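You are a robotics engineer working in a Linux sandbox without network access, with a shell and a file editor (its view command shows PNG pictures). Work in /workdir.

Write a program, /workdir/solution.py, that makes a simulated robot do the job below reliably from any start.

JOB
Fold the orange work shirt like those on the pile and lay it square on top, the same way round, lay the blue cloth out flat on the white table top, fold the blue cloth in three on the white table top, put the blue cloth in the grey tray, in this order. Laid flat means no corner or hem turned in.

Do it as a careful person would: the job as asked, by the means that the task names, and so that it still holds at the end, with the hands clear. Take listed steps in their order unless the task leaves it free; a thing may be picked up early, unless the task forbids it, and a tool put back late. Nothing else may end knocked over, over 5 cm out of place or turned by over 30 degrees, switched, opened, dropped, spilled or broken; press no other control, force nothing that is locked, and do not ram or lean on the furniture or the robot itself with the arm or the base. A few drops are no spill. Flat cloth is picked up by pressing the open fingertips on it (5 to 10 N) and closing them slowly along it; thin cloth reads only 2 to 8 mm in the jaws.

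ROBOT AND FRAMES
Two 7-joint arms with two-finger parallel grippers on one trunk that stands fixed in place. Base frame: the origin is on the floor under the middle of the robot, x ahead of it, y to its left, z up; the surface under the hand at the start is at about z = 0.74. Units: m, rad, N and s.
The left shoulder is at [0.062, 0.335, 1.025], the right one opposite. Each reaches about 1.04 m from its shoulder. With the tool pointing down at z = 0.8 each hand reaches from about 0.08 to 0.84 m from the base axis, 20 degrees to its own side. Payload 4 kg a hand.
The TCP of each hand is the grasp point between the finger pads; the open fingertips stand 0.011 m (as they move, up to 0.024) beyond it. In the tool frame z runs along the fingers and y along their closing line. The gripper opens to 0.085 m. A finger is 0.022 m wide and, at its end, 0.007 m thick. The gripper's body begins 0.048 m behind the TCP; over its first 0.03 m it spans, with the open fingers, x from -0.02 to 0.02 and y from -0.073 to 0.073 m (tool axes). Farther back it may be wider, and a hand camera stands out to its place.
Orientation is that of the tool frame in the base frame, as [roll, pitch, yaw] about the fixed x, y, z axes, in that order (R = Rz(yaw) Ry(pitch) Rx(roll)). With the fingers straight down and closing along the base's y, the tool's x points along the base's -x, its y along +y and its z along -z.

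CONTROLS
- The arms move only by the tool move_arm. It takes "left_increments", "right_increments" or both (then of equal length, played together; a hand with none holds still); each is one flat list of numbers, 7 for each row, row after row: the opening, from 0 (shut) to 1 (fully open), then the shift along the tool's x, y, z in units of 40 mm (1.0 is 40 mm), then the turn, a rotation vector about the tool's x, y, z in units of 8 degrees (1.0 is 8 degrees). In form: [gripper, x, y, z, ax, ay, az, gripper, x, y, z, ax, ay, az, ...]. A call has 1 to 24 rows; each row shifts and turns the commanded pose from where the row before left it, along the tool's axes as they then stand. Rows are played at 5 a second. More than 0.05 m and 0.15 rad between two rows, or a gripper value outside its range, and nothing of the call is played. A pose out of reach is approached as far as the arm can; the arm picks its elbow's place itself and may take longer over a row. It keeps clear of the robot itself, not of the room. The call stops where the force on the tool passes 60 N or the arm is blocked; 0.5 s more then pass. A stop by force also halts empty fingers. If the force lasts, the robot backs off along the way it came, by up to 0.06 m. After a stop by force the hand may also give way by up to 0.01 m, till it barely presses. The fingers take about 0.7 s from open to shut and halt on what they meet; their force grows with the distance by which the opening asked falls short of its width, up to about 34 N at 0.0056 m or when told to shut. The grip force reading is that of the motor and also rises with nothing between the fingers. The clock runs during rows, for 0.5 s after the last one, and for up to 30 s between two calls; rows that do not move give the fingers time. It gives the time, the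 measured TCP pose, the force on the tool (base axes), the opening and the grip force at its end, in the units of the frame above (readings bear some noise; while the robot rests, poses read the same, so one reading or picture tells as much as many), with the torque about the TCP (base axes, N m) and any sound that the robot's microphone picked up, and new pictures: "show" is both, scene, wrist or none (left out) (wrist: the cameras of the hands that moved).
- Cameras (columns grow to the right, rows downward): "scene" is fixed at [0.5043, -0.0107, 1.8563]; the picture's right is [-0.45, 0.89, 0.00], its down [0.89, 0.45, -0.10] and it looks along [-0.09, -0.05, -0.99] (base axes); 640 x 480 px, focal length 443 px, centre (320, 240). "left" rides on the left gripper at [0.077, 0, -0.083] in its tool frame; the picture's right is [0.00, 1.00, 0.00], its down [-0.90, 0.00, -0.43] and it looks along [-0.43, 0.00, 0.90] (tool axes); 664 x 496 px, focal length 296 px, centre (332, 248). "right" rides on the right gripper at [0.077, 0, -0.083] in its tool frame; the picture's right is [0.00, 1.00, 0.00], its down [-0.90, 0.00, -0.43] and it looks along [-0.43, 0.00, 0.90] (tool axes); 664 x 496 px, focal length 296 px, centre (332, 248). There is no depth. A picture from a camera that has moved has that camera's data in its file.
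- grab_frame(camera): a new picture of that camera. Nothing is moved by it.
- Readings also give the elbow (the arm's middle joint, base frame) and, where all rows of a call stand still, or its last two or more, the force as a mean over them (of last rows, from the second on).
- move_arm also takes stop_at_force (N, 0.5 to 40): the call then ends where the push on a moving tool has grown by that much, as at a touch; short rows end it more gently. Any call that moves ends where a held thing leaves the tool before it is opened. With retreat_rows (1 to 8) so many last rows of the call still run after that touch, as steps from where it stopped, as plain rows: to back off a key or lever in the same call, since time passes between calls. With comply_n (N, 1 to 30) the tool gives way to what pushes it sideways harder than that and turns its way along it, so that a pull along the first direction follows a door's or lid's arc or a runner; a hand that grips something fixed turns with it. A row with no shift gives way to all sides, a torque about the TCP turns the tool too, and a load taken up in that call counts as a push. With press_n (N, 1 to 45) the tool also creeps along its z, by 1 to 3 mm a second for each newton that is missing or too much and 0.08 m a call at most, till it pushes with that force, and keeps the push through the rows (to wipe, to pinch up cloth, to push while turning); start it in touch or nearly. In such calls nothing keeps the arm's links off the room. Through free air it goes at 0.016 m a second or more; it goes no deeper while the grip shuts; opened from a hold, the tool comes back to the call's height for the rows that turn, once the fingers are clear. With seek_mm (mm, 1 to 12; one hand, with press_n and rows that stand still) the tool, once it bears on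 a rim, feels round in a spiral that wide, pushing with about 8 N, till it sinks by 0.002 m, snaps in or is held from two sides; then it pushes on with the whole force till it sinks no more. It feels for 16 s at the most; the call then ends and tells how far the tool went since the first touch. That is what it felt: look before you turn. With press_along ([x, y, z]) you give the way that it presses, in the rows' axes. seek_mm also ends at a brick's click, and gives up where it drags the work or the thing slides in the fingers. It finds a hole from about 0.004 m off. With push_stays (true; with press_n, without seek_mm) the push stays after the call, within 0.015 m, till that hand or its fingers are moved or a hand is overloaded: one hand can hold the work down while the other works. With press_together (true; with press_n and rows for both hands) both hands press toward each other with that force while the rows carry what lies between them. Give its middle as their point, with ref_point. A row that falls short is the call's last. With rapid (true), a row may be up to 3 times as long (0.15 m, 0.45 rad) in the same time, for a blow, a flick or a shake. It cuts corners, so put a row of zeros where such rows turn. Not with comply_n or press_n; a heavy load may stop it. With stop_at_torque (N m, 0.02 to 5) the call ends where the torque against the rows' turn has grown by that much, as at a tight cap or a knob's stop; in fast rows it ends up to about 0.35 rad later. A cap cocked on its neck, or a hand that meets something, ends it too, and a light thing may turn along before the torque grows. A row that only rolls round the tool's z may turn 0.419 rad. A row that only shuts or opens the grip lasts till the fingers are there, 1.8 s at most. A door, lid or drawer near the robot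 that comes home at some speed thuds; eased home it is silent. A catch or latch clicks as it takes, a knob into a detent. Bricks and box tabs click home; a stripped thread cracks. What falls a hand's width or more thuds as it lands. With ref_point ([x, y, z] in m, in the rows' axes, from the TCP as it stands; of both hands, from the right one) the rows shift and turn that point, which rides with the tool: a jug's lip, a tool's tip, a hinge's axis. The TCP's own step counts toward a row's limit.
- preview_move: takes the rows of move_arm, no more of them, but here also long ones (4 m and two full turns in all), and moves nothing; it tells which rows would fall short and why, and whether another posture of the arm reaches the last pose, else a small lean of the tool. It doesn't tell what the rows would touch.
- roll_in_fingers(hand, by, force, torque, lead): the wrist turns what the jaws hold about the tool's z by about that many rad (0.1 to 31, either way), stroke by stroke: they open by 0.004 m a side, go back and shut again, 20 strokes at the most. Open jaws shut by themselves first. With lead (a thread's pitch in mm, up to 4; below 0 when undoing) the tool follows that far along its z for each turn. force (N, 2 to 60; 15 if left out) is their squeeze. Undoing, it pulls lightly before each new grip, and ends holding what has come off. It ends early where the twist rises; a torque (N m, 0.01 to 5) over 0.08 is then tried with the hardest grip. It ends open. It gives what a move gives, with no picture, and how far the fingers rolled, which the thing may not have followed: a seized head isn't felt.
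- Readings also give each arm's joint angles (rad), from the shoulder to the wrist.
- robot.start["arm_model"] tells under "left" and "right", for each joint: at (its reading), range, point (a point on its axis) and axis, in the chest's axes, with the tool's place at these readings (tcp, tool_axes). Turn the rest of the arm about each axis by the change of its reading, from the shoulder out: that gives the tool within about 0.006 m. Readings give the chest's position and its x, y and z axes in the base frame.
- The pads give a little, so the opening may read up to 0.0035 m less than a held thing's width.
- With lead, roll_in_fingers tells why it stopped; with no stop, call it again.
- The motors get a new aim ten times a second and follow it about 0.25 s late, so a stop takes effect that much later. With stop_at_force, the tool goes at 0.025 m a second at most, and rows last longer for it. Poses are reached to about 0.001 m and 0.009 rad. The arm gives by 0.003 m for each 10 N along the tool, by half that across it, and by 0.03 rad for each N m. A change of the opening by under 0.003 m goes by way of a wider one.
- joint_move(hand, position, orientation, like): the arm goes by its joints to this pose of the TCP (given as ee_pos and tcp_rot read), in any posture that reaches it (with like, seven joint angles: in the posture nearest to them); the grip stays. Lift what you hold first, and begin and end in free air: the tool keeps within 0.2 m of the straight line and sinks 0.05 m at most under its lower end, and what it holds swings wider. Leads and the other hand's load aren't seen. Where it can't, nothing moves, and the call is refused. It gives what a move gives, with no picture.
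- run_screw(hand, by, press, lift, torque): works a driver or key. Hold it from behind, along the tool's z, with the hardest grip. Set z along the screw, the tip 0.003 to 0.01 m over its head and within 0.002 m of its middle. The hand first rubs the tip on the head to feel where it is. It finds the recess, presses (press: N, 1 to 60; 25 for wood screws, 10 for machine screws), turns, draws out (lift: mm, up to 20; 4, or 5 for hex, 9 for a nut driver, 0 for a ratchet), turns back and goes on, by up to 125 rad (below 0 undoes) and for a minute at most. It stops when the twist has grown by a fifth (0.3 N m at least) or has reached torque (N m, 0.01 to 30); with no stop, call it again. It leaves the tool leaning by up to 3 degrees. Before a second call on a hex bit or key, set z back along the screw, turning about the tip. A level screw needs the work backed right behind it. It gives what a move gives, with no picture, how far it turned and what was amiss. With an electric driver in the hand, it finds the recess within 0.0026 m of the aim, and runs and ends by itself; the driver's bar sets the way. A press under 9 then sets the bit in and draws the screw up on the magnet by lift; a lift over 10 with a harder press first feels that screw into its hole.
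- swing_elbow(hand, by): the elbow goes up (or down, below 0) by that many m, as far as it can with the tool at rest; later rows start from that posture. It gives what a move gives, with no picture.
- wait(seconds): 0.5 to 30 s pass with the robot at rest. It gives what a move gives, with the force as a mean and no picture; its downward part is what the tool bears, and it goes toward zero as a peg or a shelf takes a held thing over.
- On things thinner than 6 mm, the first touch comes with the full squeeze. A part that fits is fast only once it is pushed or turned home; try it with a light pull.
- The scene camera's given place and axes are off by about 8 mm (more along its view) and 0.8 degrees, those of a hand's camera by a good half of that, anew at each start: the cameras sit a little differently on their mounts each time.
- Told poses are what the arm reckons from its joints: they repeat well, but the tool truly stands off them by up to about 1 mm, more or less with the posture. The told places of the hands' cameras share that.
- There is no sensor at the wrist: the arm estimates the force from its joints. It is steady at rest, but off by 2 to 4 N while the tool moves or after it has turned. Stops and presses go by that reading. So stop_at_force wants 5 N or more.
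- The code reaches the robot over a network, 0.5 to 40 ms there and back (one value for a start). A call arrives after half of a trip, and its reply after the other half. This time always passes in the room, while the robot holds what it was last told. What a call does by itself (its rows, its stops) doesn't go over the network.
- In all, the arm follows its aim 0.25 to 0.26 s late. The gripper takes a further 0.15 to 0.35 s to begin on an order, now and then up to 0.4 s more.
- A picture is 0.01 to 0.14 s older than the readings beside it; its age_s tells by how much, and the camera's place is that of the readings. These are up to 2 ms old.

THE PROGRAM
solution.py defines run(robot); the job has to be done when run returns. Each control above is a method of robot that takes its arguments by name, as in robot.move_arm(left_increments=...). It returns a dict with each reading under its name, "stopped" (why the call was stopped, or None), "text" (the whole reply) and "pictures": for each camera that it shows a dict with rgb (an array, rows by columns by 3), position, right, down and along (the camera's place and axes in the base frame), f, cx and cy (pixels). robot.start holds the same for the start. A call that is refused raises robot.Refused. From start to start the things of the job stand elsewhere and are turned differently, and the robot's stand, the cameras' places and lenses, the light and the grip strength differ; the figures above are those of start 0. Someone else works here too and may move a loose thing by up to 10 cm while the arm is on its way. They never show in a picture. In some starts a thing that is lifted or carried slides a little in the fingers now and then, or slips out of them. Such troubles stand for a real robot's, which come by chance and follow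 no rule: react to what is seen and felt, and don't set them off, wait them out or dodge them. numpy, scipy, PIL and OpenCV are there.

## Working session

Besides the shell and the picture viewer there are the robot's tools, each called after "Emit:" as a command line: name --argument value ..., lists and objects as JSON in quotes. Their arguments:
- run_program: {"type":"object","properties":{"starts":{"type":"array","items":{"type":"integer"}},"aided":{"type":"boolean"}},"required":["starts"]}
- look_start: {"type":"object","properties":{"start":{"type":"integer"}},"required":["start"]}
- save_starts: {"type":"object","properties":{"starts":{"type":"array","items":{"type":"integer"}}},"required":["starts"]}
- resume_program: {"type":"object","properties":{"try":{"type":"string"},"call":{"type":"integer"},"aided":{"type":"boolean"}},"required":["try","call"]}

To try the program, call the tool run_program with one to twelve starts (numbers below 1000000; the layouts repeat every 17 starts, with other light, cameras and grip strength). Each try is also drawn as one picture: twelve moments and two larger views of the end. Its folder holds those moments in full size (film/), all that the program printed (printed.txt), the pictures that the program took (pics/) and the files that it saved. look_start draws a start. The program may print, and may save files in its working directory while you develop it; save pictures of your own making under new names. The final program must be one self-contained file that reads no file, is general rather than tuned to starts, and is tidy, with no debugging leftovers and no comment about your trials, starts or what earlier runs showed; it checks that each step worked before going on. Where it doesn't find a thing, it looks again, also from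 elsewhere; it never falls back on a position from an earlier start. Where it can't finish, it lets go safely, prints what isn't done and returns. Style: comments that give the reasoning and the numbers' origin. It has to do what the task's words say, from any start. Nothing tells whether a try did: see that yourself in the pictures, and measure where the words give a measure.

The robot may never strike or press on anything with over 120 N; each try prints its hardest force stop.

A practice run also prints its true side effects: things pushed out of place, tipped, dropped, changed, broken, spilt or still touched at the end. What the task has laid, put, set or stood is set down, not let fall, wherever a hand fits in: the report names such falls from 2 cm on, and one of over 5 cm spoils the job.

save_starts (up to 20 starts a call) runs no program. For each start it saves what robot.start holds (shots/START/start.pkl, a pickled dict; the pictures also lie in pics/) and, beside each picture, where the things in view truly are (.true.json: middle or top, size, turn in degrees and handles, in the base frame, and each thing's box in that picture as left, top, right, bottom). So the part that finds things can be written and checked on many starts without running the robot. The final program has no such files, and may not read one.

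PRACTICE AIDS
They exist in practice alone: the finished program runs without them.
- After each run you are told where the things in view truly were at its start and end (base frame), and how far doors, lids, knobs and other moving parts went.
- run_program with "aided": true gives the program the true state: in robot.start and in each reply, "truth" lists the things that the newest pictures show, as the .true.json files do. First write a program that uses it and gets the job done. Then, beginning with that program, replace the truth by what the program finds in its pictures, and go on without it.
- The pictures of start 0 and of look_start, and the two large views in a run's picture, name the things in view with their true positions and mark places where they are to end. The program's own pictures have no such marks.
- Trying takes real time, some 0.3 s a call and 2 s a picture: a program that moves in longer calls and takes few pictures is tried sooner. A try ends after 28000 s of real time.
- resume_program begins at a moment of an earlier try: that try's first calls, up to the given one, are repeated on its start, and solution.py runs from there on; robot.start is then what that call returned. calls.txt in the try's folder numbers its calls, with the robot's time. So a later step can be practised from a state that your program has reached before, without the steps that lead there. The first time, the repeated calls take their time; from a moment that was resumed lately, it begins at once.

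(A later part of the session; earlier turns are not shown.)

```bash
cd /workdir && cat src/m4_cloth.py
```

```text
# ---------------------------------------------------------------- the blue cloth

SIDE = 0.26                     # of the square cloth, measured in the pictures
DIAGONAL = SIDE * np.sqrt(2)
NIP = 0.42                      # opening for a pinch of one layer, which then rises in a single ridge
WAD = 0.9                       # only a pinch of nearly its whole width takes all layers of the folded cloth
WAD_GAP = 0.0047                # six thicknesses in the jaws read more than this, four less
FINGER_IN = 0.024               # from a corner, so that both shut fingertips stand on the cloth
HEM_IN = 0.01                   # half a finger's width: such a pinch runs out at the hem and leaves no pucker
TAUT = 0.004                    # each hand moves out by this, a pull of about 5 N, so that a held line does not sag
ONE_RIDGE = (EMPTY, 0.0033)     # two thicknesses in the jaws; more is a bunch


def look_at_cloth(arms, xy):
    """The cloth's patch, seen whole from above; if it is not at xy, look along the table."""
    for spot in (xy, (0.45, 0.25), (0.5, -0.15), (0.7, 0.2), (0.7, -0.2)):
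        for again in range(2):
            view = View(arms.look(LEFT if spot[1] > 0 else RIGHT, (spot[0] - 0.04, spot[1]), 0.42))
            patch = find_cloth(view)
            if patch is None:
                break
            cells = spread_of(patch)
            middle = (cells.min(0) + cells.max(0)) / 2
            whole = view.seen[cv2.dilate(patch.astype(np.uint8), disc(0.004)) > 0].all()
            if again or whole and np.linalg.norm(middle - spot[:2]) < 0.15:
                return Cloth(patch)
            spot = middle - (0.03, 0)
    raise Trouble('the blue cloth is not to be seen')


class Cloth:
    """What the cloth's patch tells of how it lies."""

    def __init__(self, patch):
        self.cells, self.outline = spread_of(patch), outline_of(patch)
        self.middle = point(self.cells.mean(0))
        self.share = len(self.cells) * CELL ** 2 / SIDE ** 2
        self.corners = [corner for corner in find_corners(self.outline) if corner.doubt < 3]
        line = self.outline.astype(np.float32)
        middle, self.size, angle = cv2.minAreaRect(line)
        self.place = Place(middle, wrap(np.radians(angle), QUARTER))
        # A ridge that runs out to a hem draws the hem in there.
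        hull = cv2.convexHull(line)
        self.dent = max(cv2.pointPolygonTest(hull, (float(x), float(y)), True) for x, y in line[::3])
        # How far the outline falls short of the enclosing rectangle's worst corner, and which that is.
        tips = [point(xy) for xy in cv2.boxPoints((middle, self.size, angle))]
        self.missing, self.worst = max(((((self.outline - tip[:2]) @ unit(self.place.origin - tip)[:2]).min(), tip)
                                        for tip in tips), key=lambda item: item[0])

    def is_flat(self, slack=1.0):
        """The size and shape of the square, within what the camera's errors and the weave's give allow."""
        return (min(self.size) > 0.97 * SIDE and np.ptp(self.size) < 0.008 * slack
                and self.missing < 0.011 * slack and self.dent < 0.006 * slack)

    def hems(self):
        """The pairs of corners that a long straight edge joins; first the surest hems that lie abreast of the robot."""
        pairs = []
        for first, second in itertools.permutations(self.corners, 2):
            edge = second.tip - first.tip
            length = np.linalg.norm(edge)
            if 0.8 < length / SIDE < 1.08 and min(first.after @ edge, -second.before @ edge) > 0.92 * length:
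                doubt = first.doubt + second.doubt + abs(length - SIDE) / 0.01 + 3 * abs(edge[0]) / length
                pairs.append((doubt, first, second))
        return [pair[1:] for pair in sorted(pairs, key=lambda pair: pair[0])]

    def extent(self, place):
        local = place.local(self.cells)
        return np.percentile(local, 0.5, axis=0), np.percentile(local, 99.5, axis=0)


def take(arms, spots, opening, toward=None, gaps=(EMPTY, JAW)):
    """Pinch the cloth at each spot. A hand whose jaws do not read between `gaps` undoes that and tries again.

    Whether a clean ridge rises is much a matter of chance, so each try has a slightly different width.
    """
    amiss = toward or dict.fromkeys(spots, 0 * Z)
    for count, wider in enumerate((0.0, -0.04, 0.06, 0.12, -0.06, 0.03, -0.02, 0.09)):
        width = min(0.96, opening + wider)
        arms.pinch({hand: spots[hand] for hand in amiss}, width, amiss)
        amiss = {hand: way for hand, way in amiss.items() if not gaps[0] < arms.gap(hand) < gaps[1]}
        if not amiss or count >= 6 and arms.holds(spots):
            return
        arms.smooth(amiss, width)
    raise Trouble('the fingers get no hold of the cloth')


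def beyond(tray, points):
    """How far points lie outside the tray's outline."""
    return (np.abs(tray.local(points)) - np.array(TRAY_SIZE) / 2).max(-1)


class Bench:
    """The free part of the table between the pile and the tray, with the place where the cloth is folded."""

    def __init__(self, pile, tray):
        self.tray = tray
        self.near, self.right = pile.at(PILE_NEAR)[0], pile.origin[1] + PILE_HALF
        left = min(tray.at(a * TRAY_SIZE[0] / 2, b * TRAY_SIZE[1] / 2)[1] for a in (1, -1) for b in (1, -1))
        # However the cloth is turned, its corners then stay 0.05 off the tray and 0.08 off the table's edge.
        self.middle = point((self.near + DIAGONAL / 2 + 0.08, np.clip(left - DIAGONAL / 2 - 0.05, -0.17, -0.06)))

    def on_tray(self, cloth):
        return np.mean(beyond(self.tray, cloth.cells) < 0) > 0.1

    def suits(self, cloth):
        """Whether both hands reach the flat cloth with little lean, and it lies clear of all else."""
        reach = [np.linalg.norm((cloth.place.at(along, side * (SIDE / 2 - HEM_IN)) - SHOULDER[hand])[:2])
                 for hand, side in ((LEFT, 1), (RIGHT, -1)) for along in (-SIDE / 2, SIDE / 4)]
        near, right = cloth.outline.min(0)
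        return (0.27 < min(reach) and max(reach) < 0.76 and near > self.near + 0.02 and right > self.right + 0.03
                and beyond(self.tray, cloth.outline).min() > 0.02)

    def trespass(self, path):
        """How far a fingertip's path strays toward the table's edge, the pile or the tray, or out of
        reach; and the hand that reaches it better."""
        reach, hand = min((np.linalg.norm(path - SHOULDER[hand][:2], axis=1).max(), hand) for hand in SHOULDER)
        faults = (reach - 0.8, self.near + 0.04 - path[:, 0].min(), self.right + 0.1 - path[:, 1].min(),
                  0.06 - beyond(self.tray, path).min())
        return np.maximum(faults, 0).sum(), hand

    def strokes(self, start, trail):
        """The strokes from a Place that stay on the bench, each as (price, length, last Place, hand, way points).

        A stroke sets out straight, so that the cloth is only ever pulled, then bends and runs straight
        again. The cloth swings in behind like a trailer of length `trail`.
        """
        step, radius = 0.025, 1.3 * trail
        for lead, arc, tail in itertools.product((0.025, 0.075), np.arange(-0.275, 0.28, step), np.arange(0.05, 0.45, step)):
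            run = np.arange(0, lead + abs(arc) + tail, step)
            course = start.yaw + np.sign(arc) * np.clip(run - lead, 0, abs(arc)) / radius
            path = start.origin[:2] + step * np.cumsum(np.c_[np.cos(course), np.sin(course)] * (run > 0)[:, None], axis=0)
            # The start may lie in a bad place; it is the way out of there that counts.
            fault, hand = self.trespass(path[2:])
            if fault < 0.015:
                lie = np.array(list(itertools.accumulate(course, lambda old, new: old + step / trail * np.sin(new - old))))
                # The hand turns with the cloth, about the middle of the wrist's range.
                yaws = bearing(self.middle - SHOULDER[hand]) + lie - (lie[0] + lie[-1]) / 2
                price = 10 * fault + 0.1 * abs(arc) + 0.2 * (0.075 - lead)
                yield price, run[-1], Place(path[-1], lie[-1]), hand, list(zip(path, yaws))

    def misfit(self, finger):
        """How far a cloth that trails from a fingertip at this Place is from lying square in the middle."""
        return (np.linalg.norm(finger.at(FINGER_IN - DIAGONAL / 2) - self.middle)
                + 0.03 * abs(wrap(finger.yaw - QUARTER / 2, QUARTER)))

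    def choose_wipe(self, cloth, spent, may_back):
        """The stroke that does the most good, as (whether it only makes room, hand, way points); or None.

        A corner at `spent` has just been drawn in vain. All costs are in m of misplacement.
        """
        # A heap follows any bend. An open square turns about a point 0.23 behind its corner, and
        # it wrinkles on a tighter one.
        heap = cloth.share < 0.6
        trail = 0.07 if heap else 0.23
        choices = []
        for corner in cloth.corners:
            start = Place(corner.tip + FINGER_IN * corner.inward, bearing(-corner.inward))
            along, across = start.local(cloth.outline).T
            # A stroke takes out the slack along its diagonal, and best that next to its corner.
            slack = DIAGONAL - np.ptp(along)
            short = DIAGONAL / 2 - (cloth.middle - corner.tip) @ corner.inward
            # While much is hidden, the pull from a corner whose hems already lie straight runs through all of it.
            gain = (2 * slack + 3 * short + 2 * corner.straight * (cloth.share < 0.85) - 0.2 * max(corner.doubt - 2, 0)
                    - 0.3 * (spent is not None and np.linalg.norm(start.origin[:2] - spent) < 0.06))
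            # What is turned under unrolls at half the stroke's pace; a pleat needs less.
            least = 0.05 + 1.5 * slack
            choices += [(price + 3 * max(least - length, 0) + self.misfit(end) - gain, False, hand, way)
                        for price, length, end, hand, way in self.strokes(start, trail)]
            if may_back and not heap and slack > 0.02:
                # Where there is no room for that, the cloth is first drawn back by its other side.
                back = Place(start.at(along[np.abs(across) < 0.01].min() + 0.03), start.yaw + np.pi)
                behind = back.local(start.origin)[0]
                for price, _, end, hand, way in self.strokes(back, trail):
                    later = np.array([end.at(behind - share * least) for share in (0, 0.5, 1)])
                    price += 5 * self.trespass(later[:, :2])[0] + self.misfit(Place(later[-1], end.yaw + np.pi))
                    choices.append((price + 0.15 - gain, True, hand, way))
        return min(choices, key=lambda choice: choice[0])[1:] if choices else None


def hang_by_point(arms, cloth, bench):
    """Lift the cloth by its outermost point and trail it onto the bench: it then shows other corners."""
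    edge = point(cloth.outline[np.argmax(np.linalg.norm(cloth.outline - cloth.middle[:2], axis=1))])
    way = unit(edge - cloth.middle)
    tip, yaw = edge - 0.035 * way, bearing(way)
    if bench.on_tray(cloth):
        # There it is taken well inside its own outline and well off the walls, lest a wall is pinched with it.
        cells = cloth.cells[::20]
        inside = np.linalg.norm(cells[:, None] - cloth.outline[::4], axis=2).min(1)
        best = cells[np.argmax(np.minimum(inside + 0.02, np.abs(beyond(bench.tray, cells))))]
        tip, yaw = point(best, 0.01), bench.tray.yaw
    end = bench.middle + 0.14 * way
    hand = min(SHOULDER, key=lambda hand: max(np.linalg.norm(spot - SHOULDER[hand]) for spot in (tip, end)))
    rot = tool(easy_yaw(hand, yaw, (tip, 0), (end, 0)))
    arms.stand_aside(other(hand))
    take(arms, {hand: (tip, within_reach(hand, tip, rot, level=True))}, NIP)
    arms.move({hand: [pose(hand, tip + DIAGONAL * Z, rot), pose(hand, end + DIAGONAL * (Z - 0.7 * way), rot),
                      pose(hand, end + 0.006 * Z, rot)]}, step=0.03)
    arms.smooth({hand: 0 * Z}, NIP)


def ways_round(start, end, ends):
    """For hands that carry a line at `ends` along it, shut across it: their yaws from the line's.

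    Each hand is turned the way round that suits its wrist on the whole way, but never both with the
    camera toward the other: they would touch.
    """
    by = wrap(end.yaw - start.yaw)

    def strain(hand, yaw):
        return max(abs(wrap(start.yaw + yaw - bearing(start.at(ends[hand]) - SHOULDER[hand])) + swing) for swing in (
            0, by - wrap(bearing(end.at(ends[hand]) - SHOULDER[hand]) - bearing(start.at(ends[hand]) - SHOULDER[hand]))))

    return min(({LEFT: left, RIGHT: right} for left, right in ((0, np.pi), (0, 0), (np.pi, np.pi))),
               key=lambda yaws: max(strain(hand, yaw) for hand, yaw in yaws.items()))


def hang_by_hem(arms, hem, bench):
    """Lift the cloth by both ends of a hem, so that all that is turned in falls open, and lay it down again."""
    first, second = hem
    # The outline runs anticlockwise, so the cloth lies to the left of the way from the first corner to the second.
    line = Place((first.tip + second.tip) / 2, bearing(second.tip - first.tip))
    half = np.linalg.norm(second.tip - first.tip) / 2 - 0.03
    side = min((1, -1), key=lambda side: np.linalg.norm(line.at(side * half) - SHOULDER[LEFT])
               + np.linalg.norm(line.at(-side * half) - SHOULDER[RIGHT]))
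    ends = {LEFT: side * half, RIGHT: -side * half}
    goal = Place(bench.middle + side * SIDE / 2 * X, side * QUARTER)
    by = wrap(goal.yaw - line.yaw)
    yaws = {hand: easy_yaw(hand, line.yaw + QUARTER, (line.at(along), 0), (goal.at(along), by)) - line.yaw
            for hand, along in ends.items()}

    def grip(hand, place, across, height):
        tip = place.at(ends[hand], across, height)
        return tip, within_reach(hand, tip, tool(place.yaw + yaws[hand]), level=True)

    def inward(place):
        return {hand: -np.sign(along) * place.along for hand, along in ends.items()}

    take(arms, {hand: grip(hand, line, HEM_IN, 0) for hand in ends}, NIP, inward(line), ONE_RIDGE)
    ends = {hand: along - np.sign(along) * (NIP * JAW / 2 - TAUT) for hand, along in ends.items()}
    turning = [(Place(line.origin + s * (goal.origin - line.origin), line.yaw + s * by), 0.1 + s * 0.22, SIDE + 0.04)
               for s in (0, 0.33, 0.67, 1)]
    # Lowered straight, the free hem would curl under. So it is dragged a little all the way down.
    laying = [(goal, *at) for at in ((0.32, 0.255), (0.24, 0.225), (0.14, 0.16), (0.06, 0.07), (HEM_IN, 0.008))]
    arms.move({hand: [(*grip(hand, *at), None) for at in turning + laying] for hand in ends}, step=0.03)
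    arms.smooth(inward(goal), NIP)


def spread_cloth(arms, xy, bench, idle):
    """Draw the cloth over the table by its corners until it lies flat where it can be folded.

    That takes out crumples, pleats and large flaps, but hardly unrolls a narrow hem that is turned in.
    So after two idle strokes the cloth is hung up by a hem instead; `idle` is the count to begin with.
    """
    best, spent, backed, hung = None, None, False, 0
    for count in range(45):
        cloth = look_at_cloth(arms, xy)
        # A small fault that outlasts many strokes is the weave's or the camera's, or will not come out.
        flat = cloth.is_flat(1.0 if count < 10 else 1.4 if count < 25 else 2.0)
        if flat and bench.suits(cloth):
            if not cloth.is_flat(1.4):
                print('Not done: a tip of the cloth stays turned in; it is folded as it is.')
            return cloth
        if best is None:
            best = cloth
        elif flat or cloth.share > best.share + 0.05 or cloth.share > 0.95 and cloth.missing < best.missing - 0.004:
            best, idle = cloth, 0
        elif not backed:
            idle += 1
        hems = [] if bench.on_tray(cloth) else cloth.hems()
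        stroke = None
        if idle < (2 if hems else 4) and not bench.on_tray(cloth):
            stroke = bench.choose_wipe(cloth, spent if idle and not backed else None, not backed)
        backed = False
        try:
            if stroke:
                backed, hand, way = stroke
                spent = way[-1][0]
                xy = spent + DIAGONAL / 2 * unit(way[-2][0] - spent)
                arms.stand_aside(other(hand))
                arms.wipe(hand, way)
            else:
                best, idle, xy = None, 0, bench.middle
                if hems:
                    # A folded edge can pass for a hem, so another one is taken each time.
                    hung += 1
                    hang_by_hem(arms, hems[(hung - 1) % len(hems)], bench)
                else:
                    hang_by_point(arms, cloth, bench)
        except Trouble as trouble:
            print('Trying again:', trouble)
            arms.let_go()
    raise Trouble('the cloth would not lie flat')


def fold_in_three(arms, cloth):
    """Pinch up the line a third in from the far hem and carry it to the near hem: the middle third turns
    over on the near one, and the far third comes to lie on top of both."""
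    place = cloth.place
    low, high = cloth.extent(place)
    third = (high[0] - low[0]) / 3
    crease = low[0] + third
    across = {LEFT: high[1] - HEM_IN, RIGHT: low[1] + HEM_IN}

    def grip(hand, along, height, taut=0.0):
        tip = place.at(along, across[hand] + np.sign(across[hand]) * taut, height)
        return tip, within_reach(hand, tip, tool(place.yaw + (QUARTER if hand == LEFT else -QUARTER)), level=True)

    take(arms, {hand: grip(hand, high[0] - third, 0) for hand in across}, NIP, dict.fromkeys(across, -place.along), ONE_RIDGE)
    ways = {}
    for hand in across:
        # The cloth is stiff enough to shove the near third along, so the middle third is kept straight: the
        # fingers rise and go round the crease on a full arc. That draws the near hem in by about 0.007.
        radius = place.local(arms.tip(hand))[0] - crease
        arc = [(crease + radius * np.cos(angle), radius * np.sin(angle), TAUT) for angle in (0.85, 1.3, 1.75, 2.3)]
        way = [(crease + 1.04 * radius, 0.5 * radius)] + arc + [(crease - radius + 0.007, 0.014, TAUT)]
        ways[hand] = [(*grip(hand, *at), None) for at in way]
    arms.move(ways, step=0.02)
    # Opened under pressure, the near finger lays the ridge over onto the near hem. Any wider, it would
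    # draw out the lowest layer.
    arms.smooth(dict.fromkeys(across, place.along), 0.22)
    # Between the hands the ridge may still stand, so it is patted over the same way.
    arms.move({hand: [arms.raised(hand)] for hand in across})
    tips = [place.at(low[0] + 0.022, side * 0.065, 0.018) for side in (1, -1)]
    arms.pat(LEFT, tips, place.yaw, place.along)


def as_strip(cloth):
    """The Place along a cloth that is folded in three, pointing to the left; or None."""
    # The layers of a fold never lie exactly on each other: allow as much as for a garment.
    if abs(min(cloth.size) - SIDE / 3) > 0.028 or abs(max(cloth.size) - SIDE) > 0.028:
        return None
    low, high = cloth.extent(cloth.place)
    lengthwise = high[0] - low[0] > high[1] - low[1]
    return Place(cloth.place.origin, wrap(cloth.place.yaw + lengthwise * QUARTER, np.pi) + QUARTER)


def look_at_tray(arms, guess):
    """The tray's Place, seen from above; if it is not near the guess, look around."""
    for shift in ((0, 0), (-0.1, -0.1), (0.1, -0.1), (0, 0.15), (0, -0.3)):
        xy = guess.origin[:2] + shift
        tray, score = find_tray([arms.look(LEFT, xy - (0.05, 0), 0.45)], xy, 0.2)
        if score > TRAY_SHOWS and np.linalg.norm(tray.origin[:2] - xy) > 0.08:
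            tray, score = find_tray([arms.look(LEFT, tray.origin[:2] - (0.05, 0), 0.45)], tray.origin, 0.15)
        if score > TRAY_SHOWS:
            return tray
    raise Trouble('the tray is not to be seen')


def slide_tray(arms, tray, goal):
    """Draw the tray to the goal by the middle of a long wall, and see where it then stands."""
    for _ in range(3):
        wall = min((tray.across * side * (TRAY_SIZE[1] / 2 - 0.002) for side in (1, -1)),
                   key=lambda wall: np.linalg.norm(tray.origin + wall - SHOULDER[LEFT] - 0.2 * X))
        start, end = tray.origin + wall + 0.019 * Z, goal + wall + 0.019 * Z
        rot = within_reach(LEFT, start, tool(easy_yaw(LEFT, tray.yaw, (start, 0), (end, 0))))
        arms.stand_aside(RIGHT)
        arms.approach({LEFT: [(start + height * Z, rot, 0.45) for height in (0.08, 0.03)]})
        # A finger that comes down on the rim ends this move, and the tray is looked at again.
        if not arms.attempt({LEFT: [(start, rot, 0.45)]}, 0.01, stop_at_force=10):
            arms.move({LEFT: [(start, rot, 0.0)] * 2})
            if arms.holds([LEFT]):
                arms.move({LEFT: [(end, rot, 0.0)]}, 0.02)
            arms.release([LEFT], 0.35)
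        tray = look_at_tray(arms, Place(arms.tip(LEFT) - wall, tray.yaw))
        if np.linalg.norm(tray.origin - goal) < 0.02:
            return tray
    raise Trouble('the tray would not slide')


GRIP = SIDE / 2 - 0.035         # the folded cloth is held this far from its middle
ENDS = {LEFT: GRIP, RIGHT: -GRIP}


def facing(tray):
    """The tray's Place, pointing away from the end that the right hand reaches more easily."""
    return Place(tray.origin, wrap(tray.yaw - 1.05, np.pi) + 1.05)


def loading_spot(tray, cloth, bench):
    """The nearest place for the tray at which both hands reach into it all but upright."""
    def cost(shift):
        moved = facing(Place(tray.origin[:2] + shift, tray.yaw))
        # A lean along the tray, away from the other hand, does no harm: 0.3 rad brings the wrist 0.1 nearer.
        reach = max(min(np.linalg.norm((moved.at(along + np.sign(along) * lean) - SHOULDER[hand])[:2]) for lean in (0, 0.1))
                    for hand, along in ENDS.items())
        room = min(beyond(Place(tray.origin[:2] + share * shift, tray.yaw), cloth.outline).min() for share in (0.5, 1))
        near = moved.origin[0] - np.abs([moved.along[0], moved.across[0]]) @ TRAY_SIZE / 2
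        return np.linalg.norm(shift) + 10 * np.maximum([reach - 0.685, 0.02 - room, bench.near - near], 0).sum()

    shifts = map(np.array, itertools.product(np.arange(-10, 5) * 0.025, np.arange(-14, 1) * 0.025))
    return point(tray.origin[:2] + min(shifts, key=cost))


def put_in_tray(arms, strip, tray):
    """Gather both ends of the folded cloth, carry it level, and smooth the ends out again in the tray."""
    tray = facing(tray)
    by = wrap(tray.yaw - strip.yaw)
    yaws = ways_round(strip, tray, ENDS)

    def grip(hand, place, height=0.0):
        # Over a tray that points ahead, the left forearm has to pass the right wrist; so aloft the wrists lean apart.
        tip, apart = place.at(ENDS[hand], 0, height), -np.sign(ENDS[hand]) * 0.25 * (height > 0.1)
        return tip, within_reach(hand, tip, tool(place.yaw + yaws[hand], left=apart), level=True)

    def carry(way, step):
        arms.move({hand: [(*grip(hand, *at), None) for at in way] for hand in ENDS}, step)
        if not arms.holds(ENDS):
            raise Trouble('the cloth slipped from the fingers')

    take(arms, {hand: grip(hand, strip) for hand in ENDS}, WAD, gaps=(WAD_GAP, JAW))
    between = [Place(strip.origin + s * (tray.origin - strip.origin), strip.yaw + s * by) for s in (0.25, 0.5, 0.75, 1)]
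    carry([(strip, 0.09)] + [(place, 0.12) for place in between], 0.035)
    # Hands and cloth hide much of the tray from here, so only a much better fit elsewhere is believed.
    pictures = [arms.picture(hand) for hand in ENDS]
    seen, score = find_tray(pictures, tray.origin, 0.13)
    if score > find_tray(pictures, tray.origin, 0.015)[1] + 0.04:
        tray = Place(seen.origin, tray.yaw + wrap(seen.yaw - tray.yaw, np.pi))
        carry([(tray, 0.12)], 0.035)
    carry([(tray, 0.014)], 0.02)
    arms.smooth(dict.fromkeys(ENDS, 0 * Z), WAD)
    # A ridge still runs from grip to grip.
    tips = [tray.at(along, 0, 0.016) for along in (0.085, -0.085)]
    arms.move({hand: [arms.raised(hand)] for hand in ENDS})
    arms.pat(LEFT, tips, easy_yaw(LEFT, tray.yaw + QUARTER, (tray.origin, 0)))


def load_tray(arms, cloth, bench):
    """Put the folded cloth in the tray. One that stands out of the right hand's reach is drawn near, and then put back."""
    tray = home = look_at_tray(arms, bench.tray)
    spot = loading_spot(home, cloth, bench)
    drawn = np.linalg.norm(spot - home.origin) > 0.03       # less is made up by a little more lean
    try:
        if drawn:
            tray = slide_tray(arms, tray, spot)
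            cloth = look_at_cloth(arms, cloth.middle)
        for _ in range(3):
            if as_strip(cloth) is None:
                raise Trouble('the cloth has come unfolded')
            put_in_tray(arms, as_strip(cloth), tray)
            cloth = look_at_cloth(arms, tray.origin)
            tray = look_at_tray(arms, tray)
            if as_strip(cloth) is not None and beyond(tray, cloth.outline).max() < 0:
                return
        raise Trouble('the cloth hangs over the rim of the tray')
    finally:
        if drawn:
            arms.let_go()
            bench.tray = slide_tray(arms, look_at_tray(arms, tray), home.origin)


def do_cloth(arms, pile):
    """Spread the cloth, fold it and load it. Where the fold or the loading goes wrong, it is spread afresh."""
    picture = arms.look(LEFT, (0.45, 0.24), 0.52)
    patch = find_cloth(View(picture))
    xy = spread_of(patch).mean(0) if patch is not None else (0.45, 0.1)
    bench = Bench(pile, look_at_tray(arms, find_tray([picture], (0.6, 0.3), 0.4)[0]))
    for again in range(3):
        cloth = spread_cloth(arms, xy, bench, 2 if again else 0)
        xy = cloth.middle
        try:
            fold_in_three(arms, cloth)
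            cloth = look_at_cloth(arms, xy)
            if as_strip(cloth) is None:
                raise Trouble('the fold is askew')
            return load_tray(arms, cloth, bench)
        except Trouble as trouble:
            print('Trying again:', trouble)
            arms.let_go()
    raise Trouble('three tries have failed')


def run(robot):
    arms = Arms(robot)
    # Start from a known posture, with the cameras looking a little ahead over the table.
    rot = tool(0, CAMERA_TILT + 0.2)
    for hand, y in ((LEFT, 0.27), (RIGHT, -0.47)):
        arms.unwind(hand, point((0.42, y), 0.55) - rot @ CAMERA, rot)
    left_over = 'the shirt is not folded on its pile, and the cloth is not begun'
    try:
        pile = do_shirt(arms)
        left_over = 'the cloth is not folded in the tray'
        do_cloth(arms, pile)
    except (Trouble, robot.Refused) as trouble:
        arms.let_go()
        print(f'Not done: {left_over} ({trouble}).')
```

```bash
cd /workdir && ls runs | tail -20; ls runs/085* | head -30; cat kin.py | head -80; cat src/dev.py; cat build.sh
```

```text
079_start4
080_start4
081_start4
082_start11
082_start13
082_start14
082_start2
083_start204
083_start205
083_start207
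083_start208
083_start209
083_start210
083_start211
083_start212
084_start205
085_start213
085_start214
085_start216
085_start218
runs/085_start213:
calls.txt
film
film.png
pics
printed.txt
solution.py

runs/085_start214:
calls.txt
film
film.png
pics
printed.txt
solution.py

runs/085_start216:
calls.txt
film
film.png
pics
printed.txt
solution.py

runs/085_start218:
calls.txt
film
film.png
pics
printed.txt
import numpy as np, pickle
from scipy.spatial.transform import Rotation as Rot
S=pickle.load(open('/workdir/shots/0/start.pkl','rb'))
M=S['arm_model']; CH=np.array([0,0,1.0248])
def fk(h,q):
    m=M[h]; R=np.eye(3); t=np.zeros(3); pts=[]; axs=[]
    for a,p,x,qi in zip(m['at'],m['point'],m['axis'],q):
        p=np.array(p);x=np.array(x)/np.linalg.norm(x)
        pts.append(R@p+t+CH); axs.append(R@x)
        Ri=Rot.from_rotvec(x*(qi-a)).as_matrix()
        t=t+R@(p-Ri@p); R=R@Ri
    return R@np.array(m['tcp'])+t+CH, R@np.array(m['tool_axes']).T, np.array(pts), np.array(axs)


# ================= development wrapper (not part of the final program)
import json as _json, time as _time, traceback as _tb, functools as _ft
_LOG = []; _A = {}
def log(*a):
    _LOG.append(' '.join(str(x) for x in a)); open('log.txt', 'w').write('\n'.join(_LOG) + '\n')
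def _fmt(v):
    if isinstance(v, Place): return f'P({v.origin[0]:.3f},{v.origin[1]:.3f},{np.degrees(v.yaw):.1f})'
    if isinstance(v, Corner): return f'C({v.tip[0]:.3f},{v.tip[1]:.3f},{v.doubt:.1f})'
    if isinstance(v, (Arms, View)): return '.'
    if isinstance(v, Cloth): return f'Cloth({_fmt(v.place)} sh {v.share:.3f} size {v.size[0]:.3f} {v.size[1]:.3f} dent {v.dent:.3f} miss {v.missing:.3f} {[round(float(c.doubt),1) for c in v.corners]} {v.is_flat()})'
    if isinstance(v, dict): return '.' if 'rgb' in v else '{' + ','.join(f'{str(k)[:2]}:{_fmt(x)}' for k, x in v.items()) + '}'
    if isinstance(v, np.ndarray): return '.' if v.size > 4 else str(np.round(v, 3).tolist())
    if isinstance(v, (list, tuple)): return '(' + ','.join(_fmt(x) for x in v[:5]) + ')'
    if isinstance(v, (float, np.floating)): return f'{v:.3f}'
    return str(v)
def _trace(f):
    @_ft.wraps(f)
    def g(*a, **k):
        r = f(*a, **k)
        log(f"[{_A['arms'].now['time']:.0f}s c{_A['calls']}] {f.__name__}", _fmt([x for x in a if not isinstance(x, (Arms, Cloth, Bench, list))]), '->', _fmt(r))
        return r
    return g
def _truth(t):
    out = []
    for x in t or []:
        if x['name'] == 'orange work shirt': out.append(f"SHIRT own{[c[:2] for c in x['own_corners']]} neck{x['neck'][:2]} ext{[c[:2] for c in x['corners']]} top{x['top_z']}")
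        if x['name'] == 'blue cloth' and _A.get('cloth'): out.append(f"CLOTH own{[c[:2] if c[2] < 0.7435 else c for c in x['own_corners']]} top{x['top_z']} open{x['lies_open']}")
        if x['name'].startswith('folded'): out.append(f"slab{x['centre'][:2]}{x['yaw']}")
        if x['name'] == 'grey tray' and _A.get('cloth'): out.append(f"tray{x['centre'][:2]}{x['yaw']}" if _A.get('tray') != x['centre'] else ''); _A['tray'] = x['centre']
    return ' '.join(o for o in out if not (_A.get('cloth') and o.startswith(('SHIRT', 'slab')))).replace(', ', ',')
class _Spy:
    def __init__(self, robot): self._r = robot; self.start = robot.start; self.Refused = robot.Refused
    def __getattr__(self, name):
        def f(**k):
            _A['calls'] += 1
            r = getattr(self._r, name)(**k)
            if 'right_joint angles' in r:
                open('joints.txt', 'a').write(f"c{_A['calls']} {name} {r['time']:.0f} L{np.round(r['left_joint angles'], 1).tolist()} R{np.round(r['right_joint angles'], 1).tolist()} {np.round(r['left_ee_pos'], 2).tolist()} {np.round(r['right_ee_pos'], 2).tolist()}\n")
            if name == 'grab_frame':
                p = r['pictures'][k['camera']]; n = _A['pics'] = _A.get('pics', 0) + 1
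                cv2.imwrite(f'v{n:02d}.png', p['rgb'][:, :, ::-1])
                _json.dump({a: np.asarray(v).tolist() for a, v in p.items() if a != 'rgb'}, open(f'v{n:02d}.json', 'w'))
                log(f'  v{n:02d}', k['camera'][0], _truth(r.get('truth')))
            elif r.get('stopped') or 'out of reach' in r.get('text', ''):
                log(f"  !c{_A['calls']}", [l[:110] for l in r['text'].split('\n') if 'out of reach' in l or l.startswith('stopped in')], np.round(r['left_ee_pos'], 3), np.round(r['right_ee_pos'], 3))
            return r
        return f
_init = Arms.__init__
def _init2(self, robot): _init(self, robot); _A['arms'] = self
Arms.__init__ = _init2
_stroke = Arms.stroke
def _stroke2(self, toward, first, last, force):
    t = self.now['time']; n = _A['calls']; _stroke(self, toward, first, last, force)
    if _A['calls'] == n + 1:
        log(f"  stroke {first:.2f}>{last:.2f}", ' '.join(f"{h[0]}{np.round(self.tip(h), 3).tolist()} gap {self.gap(h) * 1000:.1f}" for h in toward), f"{self.now['time'] - t:.1f}s")
Arms.stroke = _stroke2
_holds = Arms.holds
def _holds2(self, hands):
    if min(self.tip(h)[2] for h in hands) > 0.8: log('  holds', [round(self.gap(h) * 1000, 1) for h in hands])
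    return _holds(self, hands)
Arms.holds = _holds2
_wipe = Arms.wipe
def _wipe2(self, hand, way):
    _wipe(self, hand, way); log(f"[{self.now['time']:.0f}s c{_A['calls']}] wipe {hand[0]}", [np.round(w[0][:2], 2).tolist() for w in way[:-1:4] + way[-1:]])
Arms.wipe = _wipe2
for _n in TRACED if 'TRACED' in globals() else ('survey locate clear_the_front push_pile find_fold_edge lay_on_pile fold_side overhang look_at_cloth hang_by_point hang_by_hem fold_in_three ways_round find_tray loading_spot slide_tray put_in_tray').split():
    if _n in globals(): globals()[_n] = _trace(globals()[_n])
_do_cloth = do_cloth
def do_cloth(*a):
    _A['cloth'] = True
    return _do_cloth(*a)
_run = run
def run(robot):
    _A['calls'] = 0; t0 = _time.time()
    if 'variant' in globals(): variant(robot)
    try:
        (globals().get('experiment') or _run)(_Spy(robot))
    except Exception:
        log(_tb.format_exc()); print('CRASH', _tb.format_exc()[-300:])
    log('real', round(_time.time() - t0))
#!/bin/bash
# build.sh [variant file]: development build; build.sh final: the program alone
cd /workdir
if [ "$1" = final ]; then cat src/m[1-9]_*.py > solution.py; else cat src/m[1-9]_*.py src/sig.py $1 src/dev.py > solution.py; fi
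python -c "import ast;ast.parse(open('/workdir/solution.py').read())"
```

```bash
cd /workdir && diff tmp/src_1625/m1_arms.py src/m1_arms.py; diff tmp/src_1625/m3_shirt.py src/m3_shirt.py; diff tmp/src_1625/m4_cloth.py src/m4_cloth.py; diff tmp/src_1625/m2_eyes.py src/m2_eyes.py; uptime; nproc
```

```text
329,330c329,333
<     def pat(self, hand, tips, yaw):
<         """Press a hump down at each of these points on it. The hand lifts between them, or it would drag the cloth."""
---
>     def pat(self, hand, tips, yaw, aslant=0 * Z):
>         """Press a hump down at each of these points on it, coming from the side `aslant`.
> 
>         The hand lifts between the points, or it would drag the cloth.
>         """
333c336
<             self.approach({hand: [pose(hand, tip + height * Z, tool(yaw), 0.5) for height in (0.05, 0.0)]})
---
>             self.approach({hand: [pose(hand, tip + height * (Z + aslant), tool(yaw), 0.5) for height in (0.05, 0.0)]})
19,20c19,20
< # fold then draws the front across, and the left one rolls into its place. Let go, a ridge falls 0.019 outward.
< SIDE_FOLDS = {1: (0.121, 0.143), -1: (0.148, PILE_HALF - 0.019)}
---
> # fold then draws the front across, and the left one rolls into its place. Let go, a ridge falls 0.022 outward.
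> SIDE_FOLDS = {1: (0.121, 0.143), -1: (0.148, PILE_HALF - 0.022)}
98a99,103
> def abreast(tip, rot):
>     """A way point for the right hand's fully open fingertips, which are 0.012 shorter than the shut ones."""
>     return tip - 0.012 * Z, within_reach(RIGHT, tip - 0.012 * Z, rot, level=True), 1.0
> 
> 
104,106c109,111
<         # Fully open, the fingers are 0.012 shorter. A lean of 0.1 keeps the knuckles off a shirt on the pile.
<         tip = place.at(PILE_MIDDLE, side * (PILE_HALF + 0.011 + gap), height - 0.012)
<         return tip, within_reach(RIGHT, tip, tool(place.yaw - QUARTER, left=-0.1 * (side > 0)), level=True), 1.0
---
>         # A finger is 0.022 wide. A lean of 0.1 keeps the knuckles off a shirt on the pile.
>         return abreast(place.at(PILE_MIDDLE, side * (PILE_HALF + 0.011 + gap), height),
>                        tool(place.yaw - QUARTER, left=-0.1 * (side > 0)))
226,228c231,242
<     # The task's 0.025, and 0.005 for the camera.
<     if max(*map(abs, overhang(view, pile).values()), *np.abs(pile.local(shirt.origin))) > 0.03:
<         raise Trouble('the shirt does not lie square on the pile')
---
> 
> 
> def even_up(arms, pile):
>     """Nudge in what stands out over the right and the near edge, where the folds are loosest; pat the shirt down."""
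>     # The `across` of each edge points inward.
>     right, near = Place(pile.at(0, -PILE_HALF), pile.yaw), Place(pile.at(PILE_NEAR), pile.yaw - QUARTER)
>     for edge, yaw, spots in ((right, pile.yaw - QUARTER, (0.24, 0.13, 0.03)), (near, pile.yaw, (0.08, -0.08))):
>         # A fold springs back by about 0.01, so the fingers go a little over the edge, just above the shirt beneath.
>         way = [abreast(edge.at(along, -0.011 - gap, PILE_HEIGHT + 0.004), tool(yaw))
>                for along in spots for gap in (0.04, -0.003, -0.003, 0.04)]
>         arms.approach({RIGHT: [(way[0][0] + 0.09 * Z, *way[0][1:]), way[0]]})
>         arms.move({RIGHT: way}, 0.025)
248a263,267
>     even_up(arms, home)
>     shirt, view = locate(arms, home, PILE_HEIGHT + 0.02, 0.1, 'the shirt')
>     # The task's 0.025, and 0.005 for the camera.
>     if max(*map(abs, overhang(view, home).values()), *np.abs(home.local(shirt.origin))) > 0.03:
>         raise Trouble('the shirt does not lie square on the pile')
320a321,324
>     # Between the hands the ridge may still stand, so it is patted over the same way.
>     arms.move({hand: [arms.raised(hand)] for hand in across})
>     tips = [place.at(low[0] + 0.022, side * 0.065, 0.018) for side in (1, -1)]
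>     arms.pat(LEFT, tips, place.yaw, place.along)
 19:19:03 up 20:23,  0 users,  load average: 0.21, 0.10, 0.03
2
```

```bash
cd /workdir && cat runs/085_start213/printed.txt; sed -n 18,75p runs/085_start213/calls.txt | cut -c1-260; ls runs/085_start213/pics runs/085_start213/film; ls -la --time-style=full-iso runs/085_start21*/ | head -50
```

```text
Not done: the shirt is not folded on its pile, and the cloth is not begun (a hand could not reach its place).
18 69.0 s move_arm
19 69.0 s grab_frame
20 69.2 s grab_frame
21 73.8 s move_arm
22 78.1 s move_arm
23 82.8 s move_arm
24 87.1 s move_arm
25 92.2 s move_arm
26 93.8 s move_arm
27 98.5 s move_arm
28 98.5 s grab_frame
29 102.7 s move_arm
30 104.0 s move_arm
31 108.3 s move_arm
32 118.1 s joint_move
33 121.2 s move_arm
34 123.6 s joint_move
35 128.5 s move_arm
36 138.9 s move_arm
37 141.5 s move_arm
38 144.2 s move_arm
39 149.5 s move_arm
40 150.8 s move_arm
41 154.3 s move_arm
42 157.7 s move_arm
43 159.2 s move_arm
44 162.9 s move_arm
45 162.9 s grab_frame
46 164.8 s move_arm
47 164.8 s grab_frame
48 168.8 s move_arm
49 172.1 s move_arm
50 173.4 s move_arm
51 179.3 s move_arm
52 181.3 s joint_move
53 182.8 s move_arm
54 184.0 s joint_move
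55 187.6 s move_arm
56 190.2 s move_arm
57 191.1 s move_arm
58 192.3 s move_arm
59 198.2 s move_arm
60 201.7 s move_arm
61 205.0 s move_arm
62 207.1 s move_arm
63 212.2 s move_arm
64 213.1 s move_arm
65 215.2 s move_arm
runs/085_start213/film:
00_0s.png
01_15s.png
02_37s.png
03_51s.png
04_65s.png
05_83s.png
06_104s.png
07_129s.png
08_150s.png
09_169s.png
10_202s.png
11_215s.png

runs/085_start213/pics:
000_left.json
000_left.png
000_right.json
000_right.png
000_scene.json
000_scene.png
005_right.json
005_right.png
007_right.json
007_right.png
020_right.json
020_right.png
028_right.json
028_right.png
029_right.json
029_right.png
041_right.json
041_right.png
064_right.json
064_right.png
066_right.json
066_right.png
runs/085_start213/:
total 1460
drwxr-xr-x   4 agent agent    4096 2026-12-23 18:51:07.433040449 +0000 .
drwxr-xr-x 166 agent agent    4096 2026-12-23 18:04:06.992937364 +0000 ..
-rw-r--r--   1 agent agent    1290 1970-01-01 00:00:00.000000000 +0000 calls.txt
drwxr-xr-x   2 agent agent    4096 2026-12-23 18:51:07.425040449 +0000 film
-rw-r--r--   1 agent agent 1398160 1970-01-01 00:00:00.000000000 +0000 film.png
drwxr-xr-x   2 agent agent    4096 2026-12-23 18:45:01.265313679 +0000 pics
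-rw-r--r--   1 agent agent     110 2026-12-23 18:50:03.271171859 +0000 printed.txt
-rw-r--r--   1 agent agent   69208 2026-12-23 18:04:07.001671425 +0000 solution.py

runs/085_start214/:
total 1388
drwxr-xr-x   4 agent agent    4096 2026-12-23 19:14:59.269092782 +0000 .
drwxr-xr-x 166 agent agent    4096 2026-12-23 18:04:06.992937364 +0000 ..
-rw-r--r--   1 agent agent    3327 1970-01-01 00:00:00.000000000 +0000 calls.txt
drwxr-xr-x   2 agent agent    4096 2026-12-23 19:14:59.201092779 +0000 film
-rw-r--r--   1 agent agent 1323640 1970-01-01 00:00:00.000000000 +0000 film.png
drwxr-xr-x   2 agent agent    4096 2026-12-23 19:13:19.110892450 +0000 pics
-rw-r--r--   1 agent agent     424 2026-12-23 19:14:04.429661029 +0000 printed.txt
-rw-r--r--   1 agent agent   69208 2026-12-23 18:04:02.469936745 +0000 solution.py

runs/085_start216/:
total 1412
drwxr-xr-x   4 agent agent    4096 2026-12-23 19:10:33.213083057 +0000 .
drwxr-xr-x 166 agent agent    4096 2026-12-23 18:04:06.992937364 +0000 ..
-rw-r--r--   1 agent agent    3190 1970-01-01 00:00:00.000000000 +0000 calls.txt
drwxr-xr-x   2 agent agent    4096 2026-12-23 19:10:33.153083055 +0000 film
-rw-r--r--   1 agent agent 1352997 1970-01-01 00:00:00.000000000 +0000 film.png
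drwxr-xr-x   2 agent agent    4096 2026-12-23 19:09:09.716663565 +0000 pics
-rw-r--r--   1 agent agent       0 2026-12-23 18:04:06.795049667 +0000 printed.txt
-rw-r--r--   1 agent agent   69208 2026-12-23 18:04:06.399743761 +0000 solution.py

runs/085_start218/:
total 1408
drwxr-xr-x   4 agent agent    4096 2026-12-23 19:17:27.989098217 +0000 .
drwxr-xr-x 166 agent agent    4096 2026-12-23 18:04:06.992937364 +0000 ..
-rw-r--r--   1 agent agent    3289 1970-01-01 00:00:00.000000000 +0000 calls.txt
drwxr-xr-x   2 agent agent    4096 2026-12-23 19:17:27.889098214 +0000 film
-rw-r--r--   1 agent agent 1351002 1970-01-01 00:00:00.000000000 +0000 film.png
drwxr-xr-x   2 agent agent    4096 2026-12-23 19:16:37.869265773 +0000 pics
-rw-r--r--   1 agent agent       0 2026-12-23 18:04:07.000012195 +0000 printed.txt
-rw-r--r--   1 agent agent   69208 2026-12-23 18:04:06.602840989 +0000 solution.py
```

View /workdir/runs/085_start213/film.png

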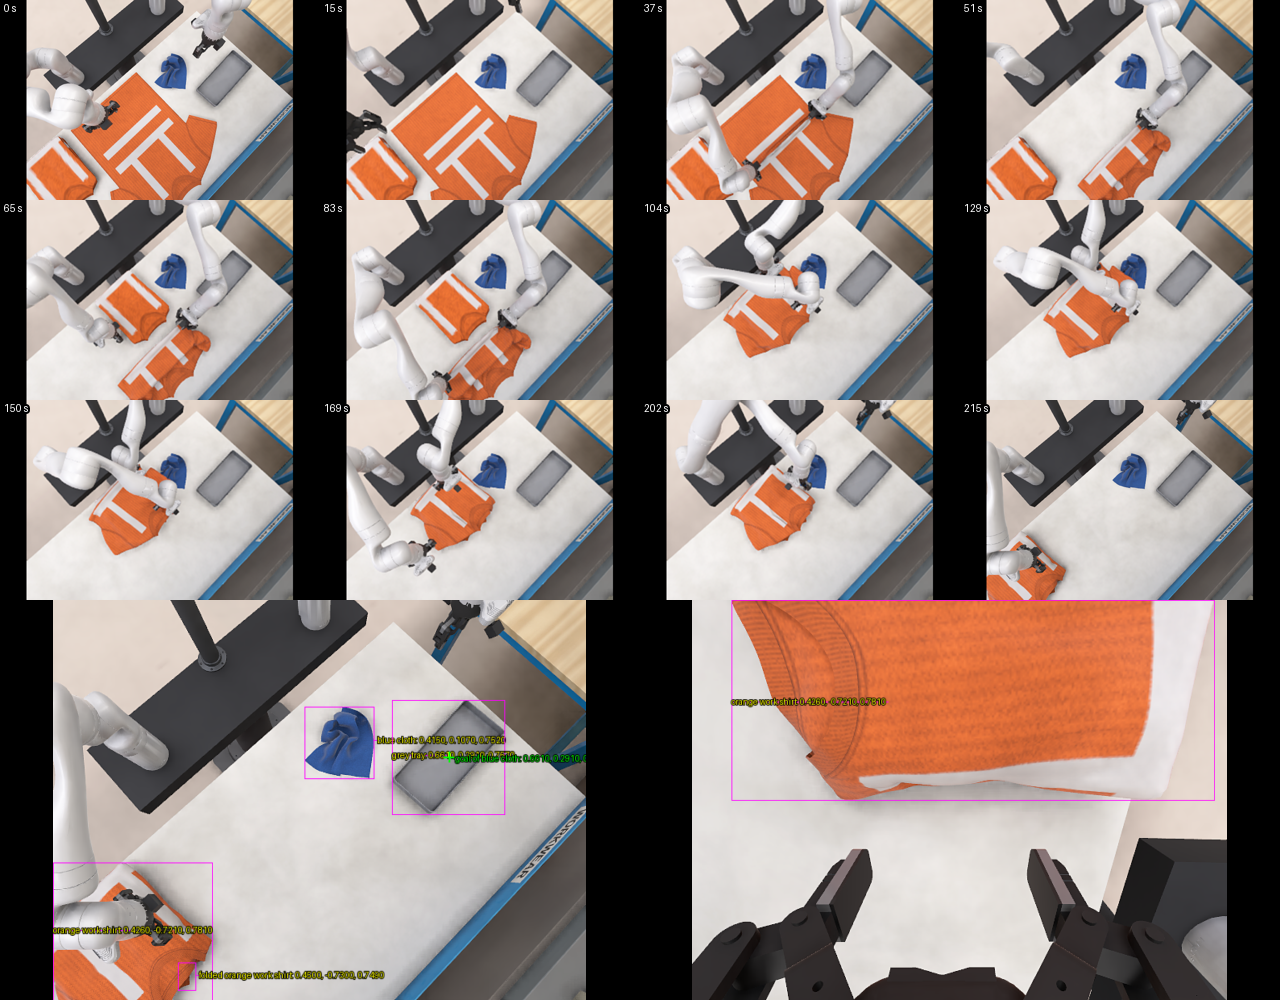

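```bash
cd /workdir && python - <<'E'
from PIL import Image
import glob
fs=['runs/085_start213/film/%s.png'%n for n in ('06_104s','07_129s','08_150s','09_169s','10_202s')]+['runs/085_start213/pics/066_right.png']
ims=[Image.open(f).convert('RGB') for f in fs]
print([i.size for i in ims])
W,H=533,400
m=Image.new('RGB',(W*3,H*2))
for k,i in enumerate(ims): m.paste(i.resize((W,H)),((k%3)*W,(k//3)*H))
m.save('tmp/m.jpg',quality=90)
E
for f in 041 064 066; do cat runs/085_start213/pics/${f}_right.json | tr -d ' \n' | cut -c1-400; echo; done; grep -l joints runs/*/ -r --include=joints.txt 2>/dev/null | head -0; ls runs/*/joints.txt | tail -30
```

```text
[(640, 400), (640, 400), (640, 400), (640, 400), (640, 400), (664, 496)]
{"position":[0.4258,-0.194,1.2196],"right":[0.0025,-1.0,0.0009],"down":[-1.0,-0.0025,0.0085],"along":[-0.0085,-0.0009,-1.0],"f":295.7,"cx":332.0,"cy":248.0,"age_s":0.096}

{"position":[0.4243,-0.1941,1.2208],"right":[-0.0011,-1.0,0.0035],"down":[-1.0,0.0011,0.0037],"along":[-0.0037,-0.0035,-1.0],"f":295.7,"cx":332.0,"cy":248.0,"age_s":0.077}

{"position":[0.488,-0.291,1.2198],"right":[0.0001,-1.0,-0.0014],"down":[-1.0,-0.0001,0.0004],"along":[-0.0003,0.0014,-1.0],"f":295.7,"cx":332.0,"cy":248.0,"age_s":0.087}

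runs/069_start103/joints.txt
runs/069_start108/joints.txt
runs/069_start109/joints.txt
runs/070_start78/joints.txt
runs/071_start78/joints.txt
runs/072_start78/joints.txt
runs/073_start78/joints.txt
runs/074_start52/joints.txt
runs/075_start52/joints.txt
runs/076_start52/joints.txt
runs/077_start104/joints.txt
runs/077_start113/joints.txt
runs/077_start116/joints.txt
runs/077_start122/joints.txt
runs/078_start11/joints.txt
runs/078_start13/joints.txt
runs/078_start14/joints.txt
runs/078_start2/joints.txt
runs/078_start3/joints.txt
runs/078_start4/joints.txt
runs/078_start7/joints.txt
runs/078_start9/joints.txt
runs/079_start4/joints.txt
runs/080_start4/joints.txt
runs/081_start4/joints.txt
runs/082_start11/joints.txt
runs/082_start13/joints.txt
runs/082_start14/joints.txt
runs/082_start2/joints.txt
runs/084_start205/joints.txt
```

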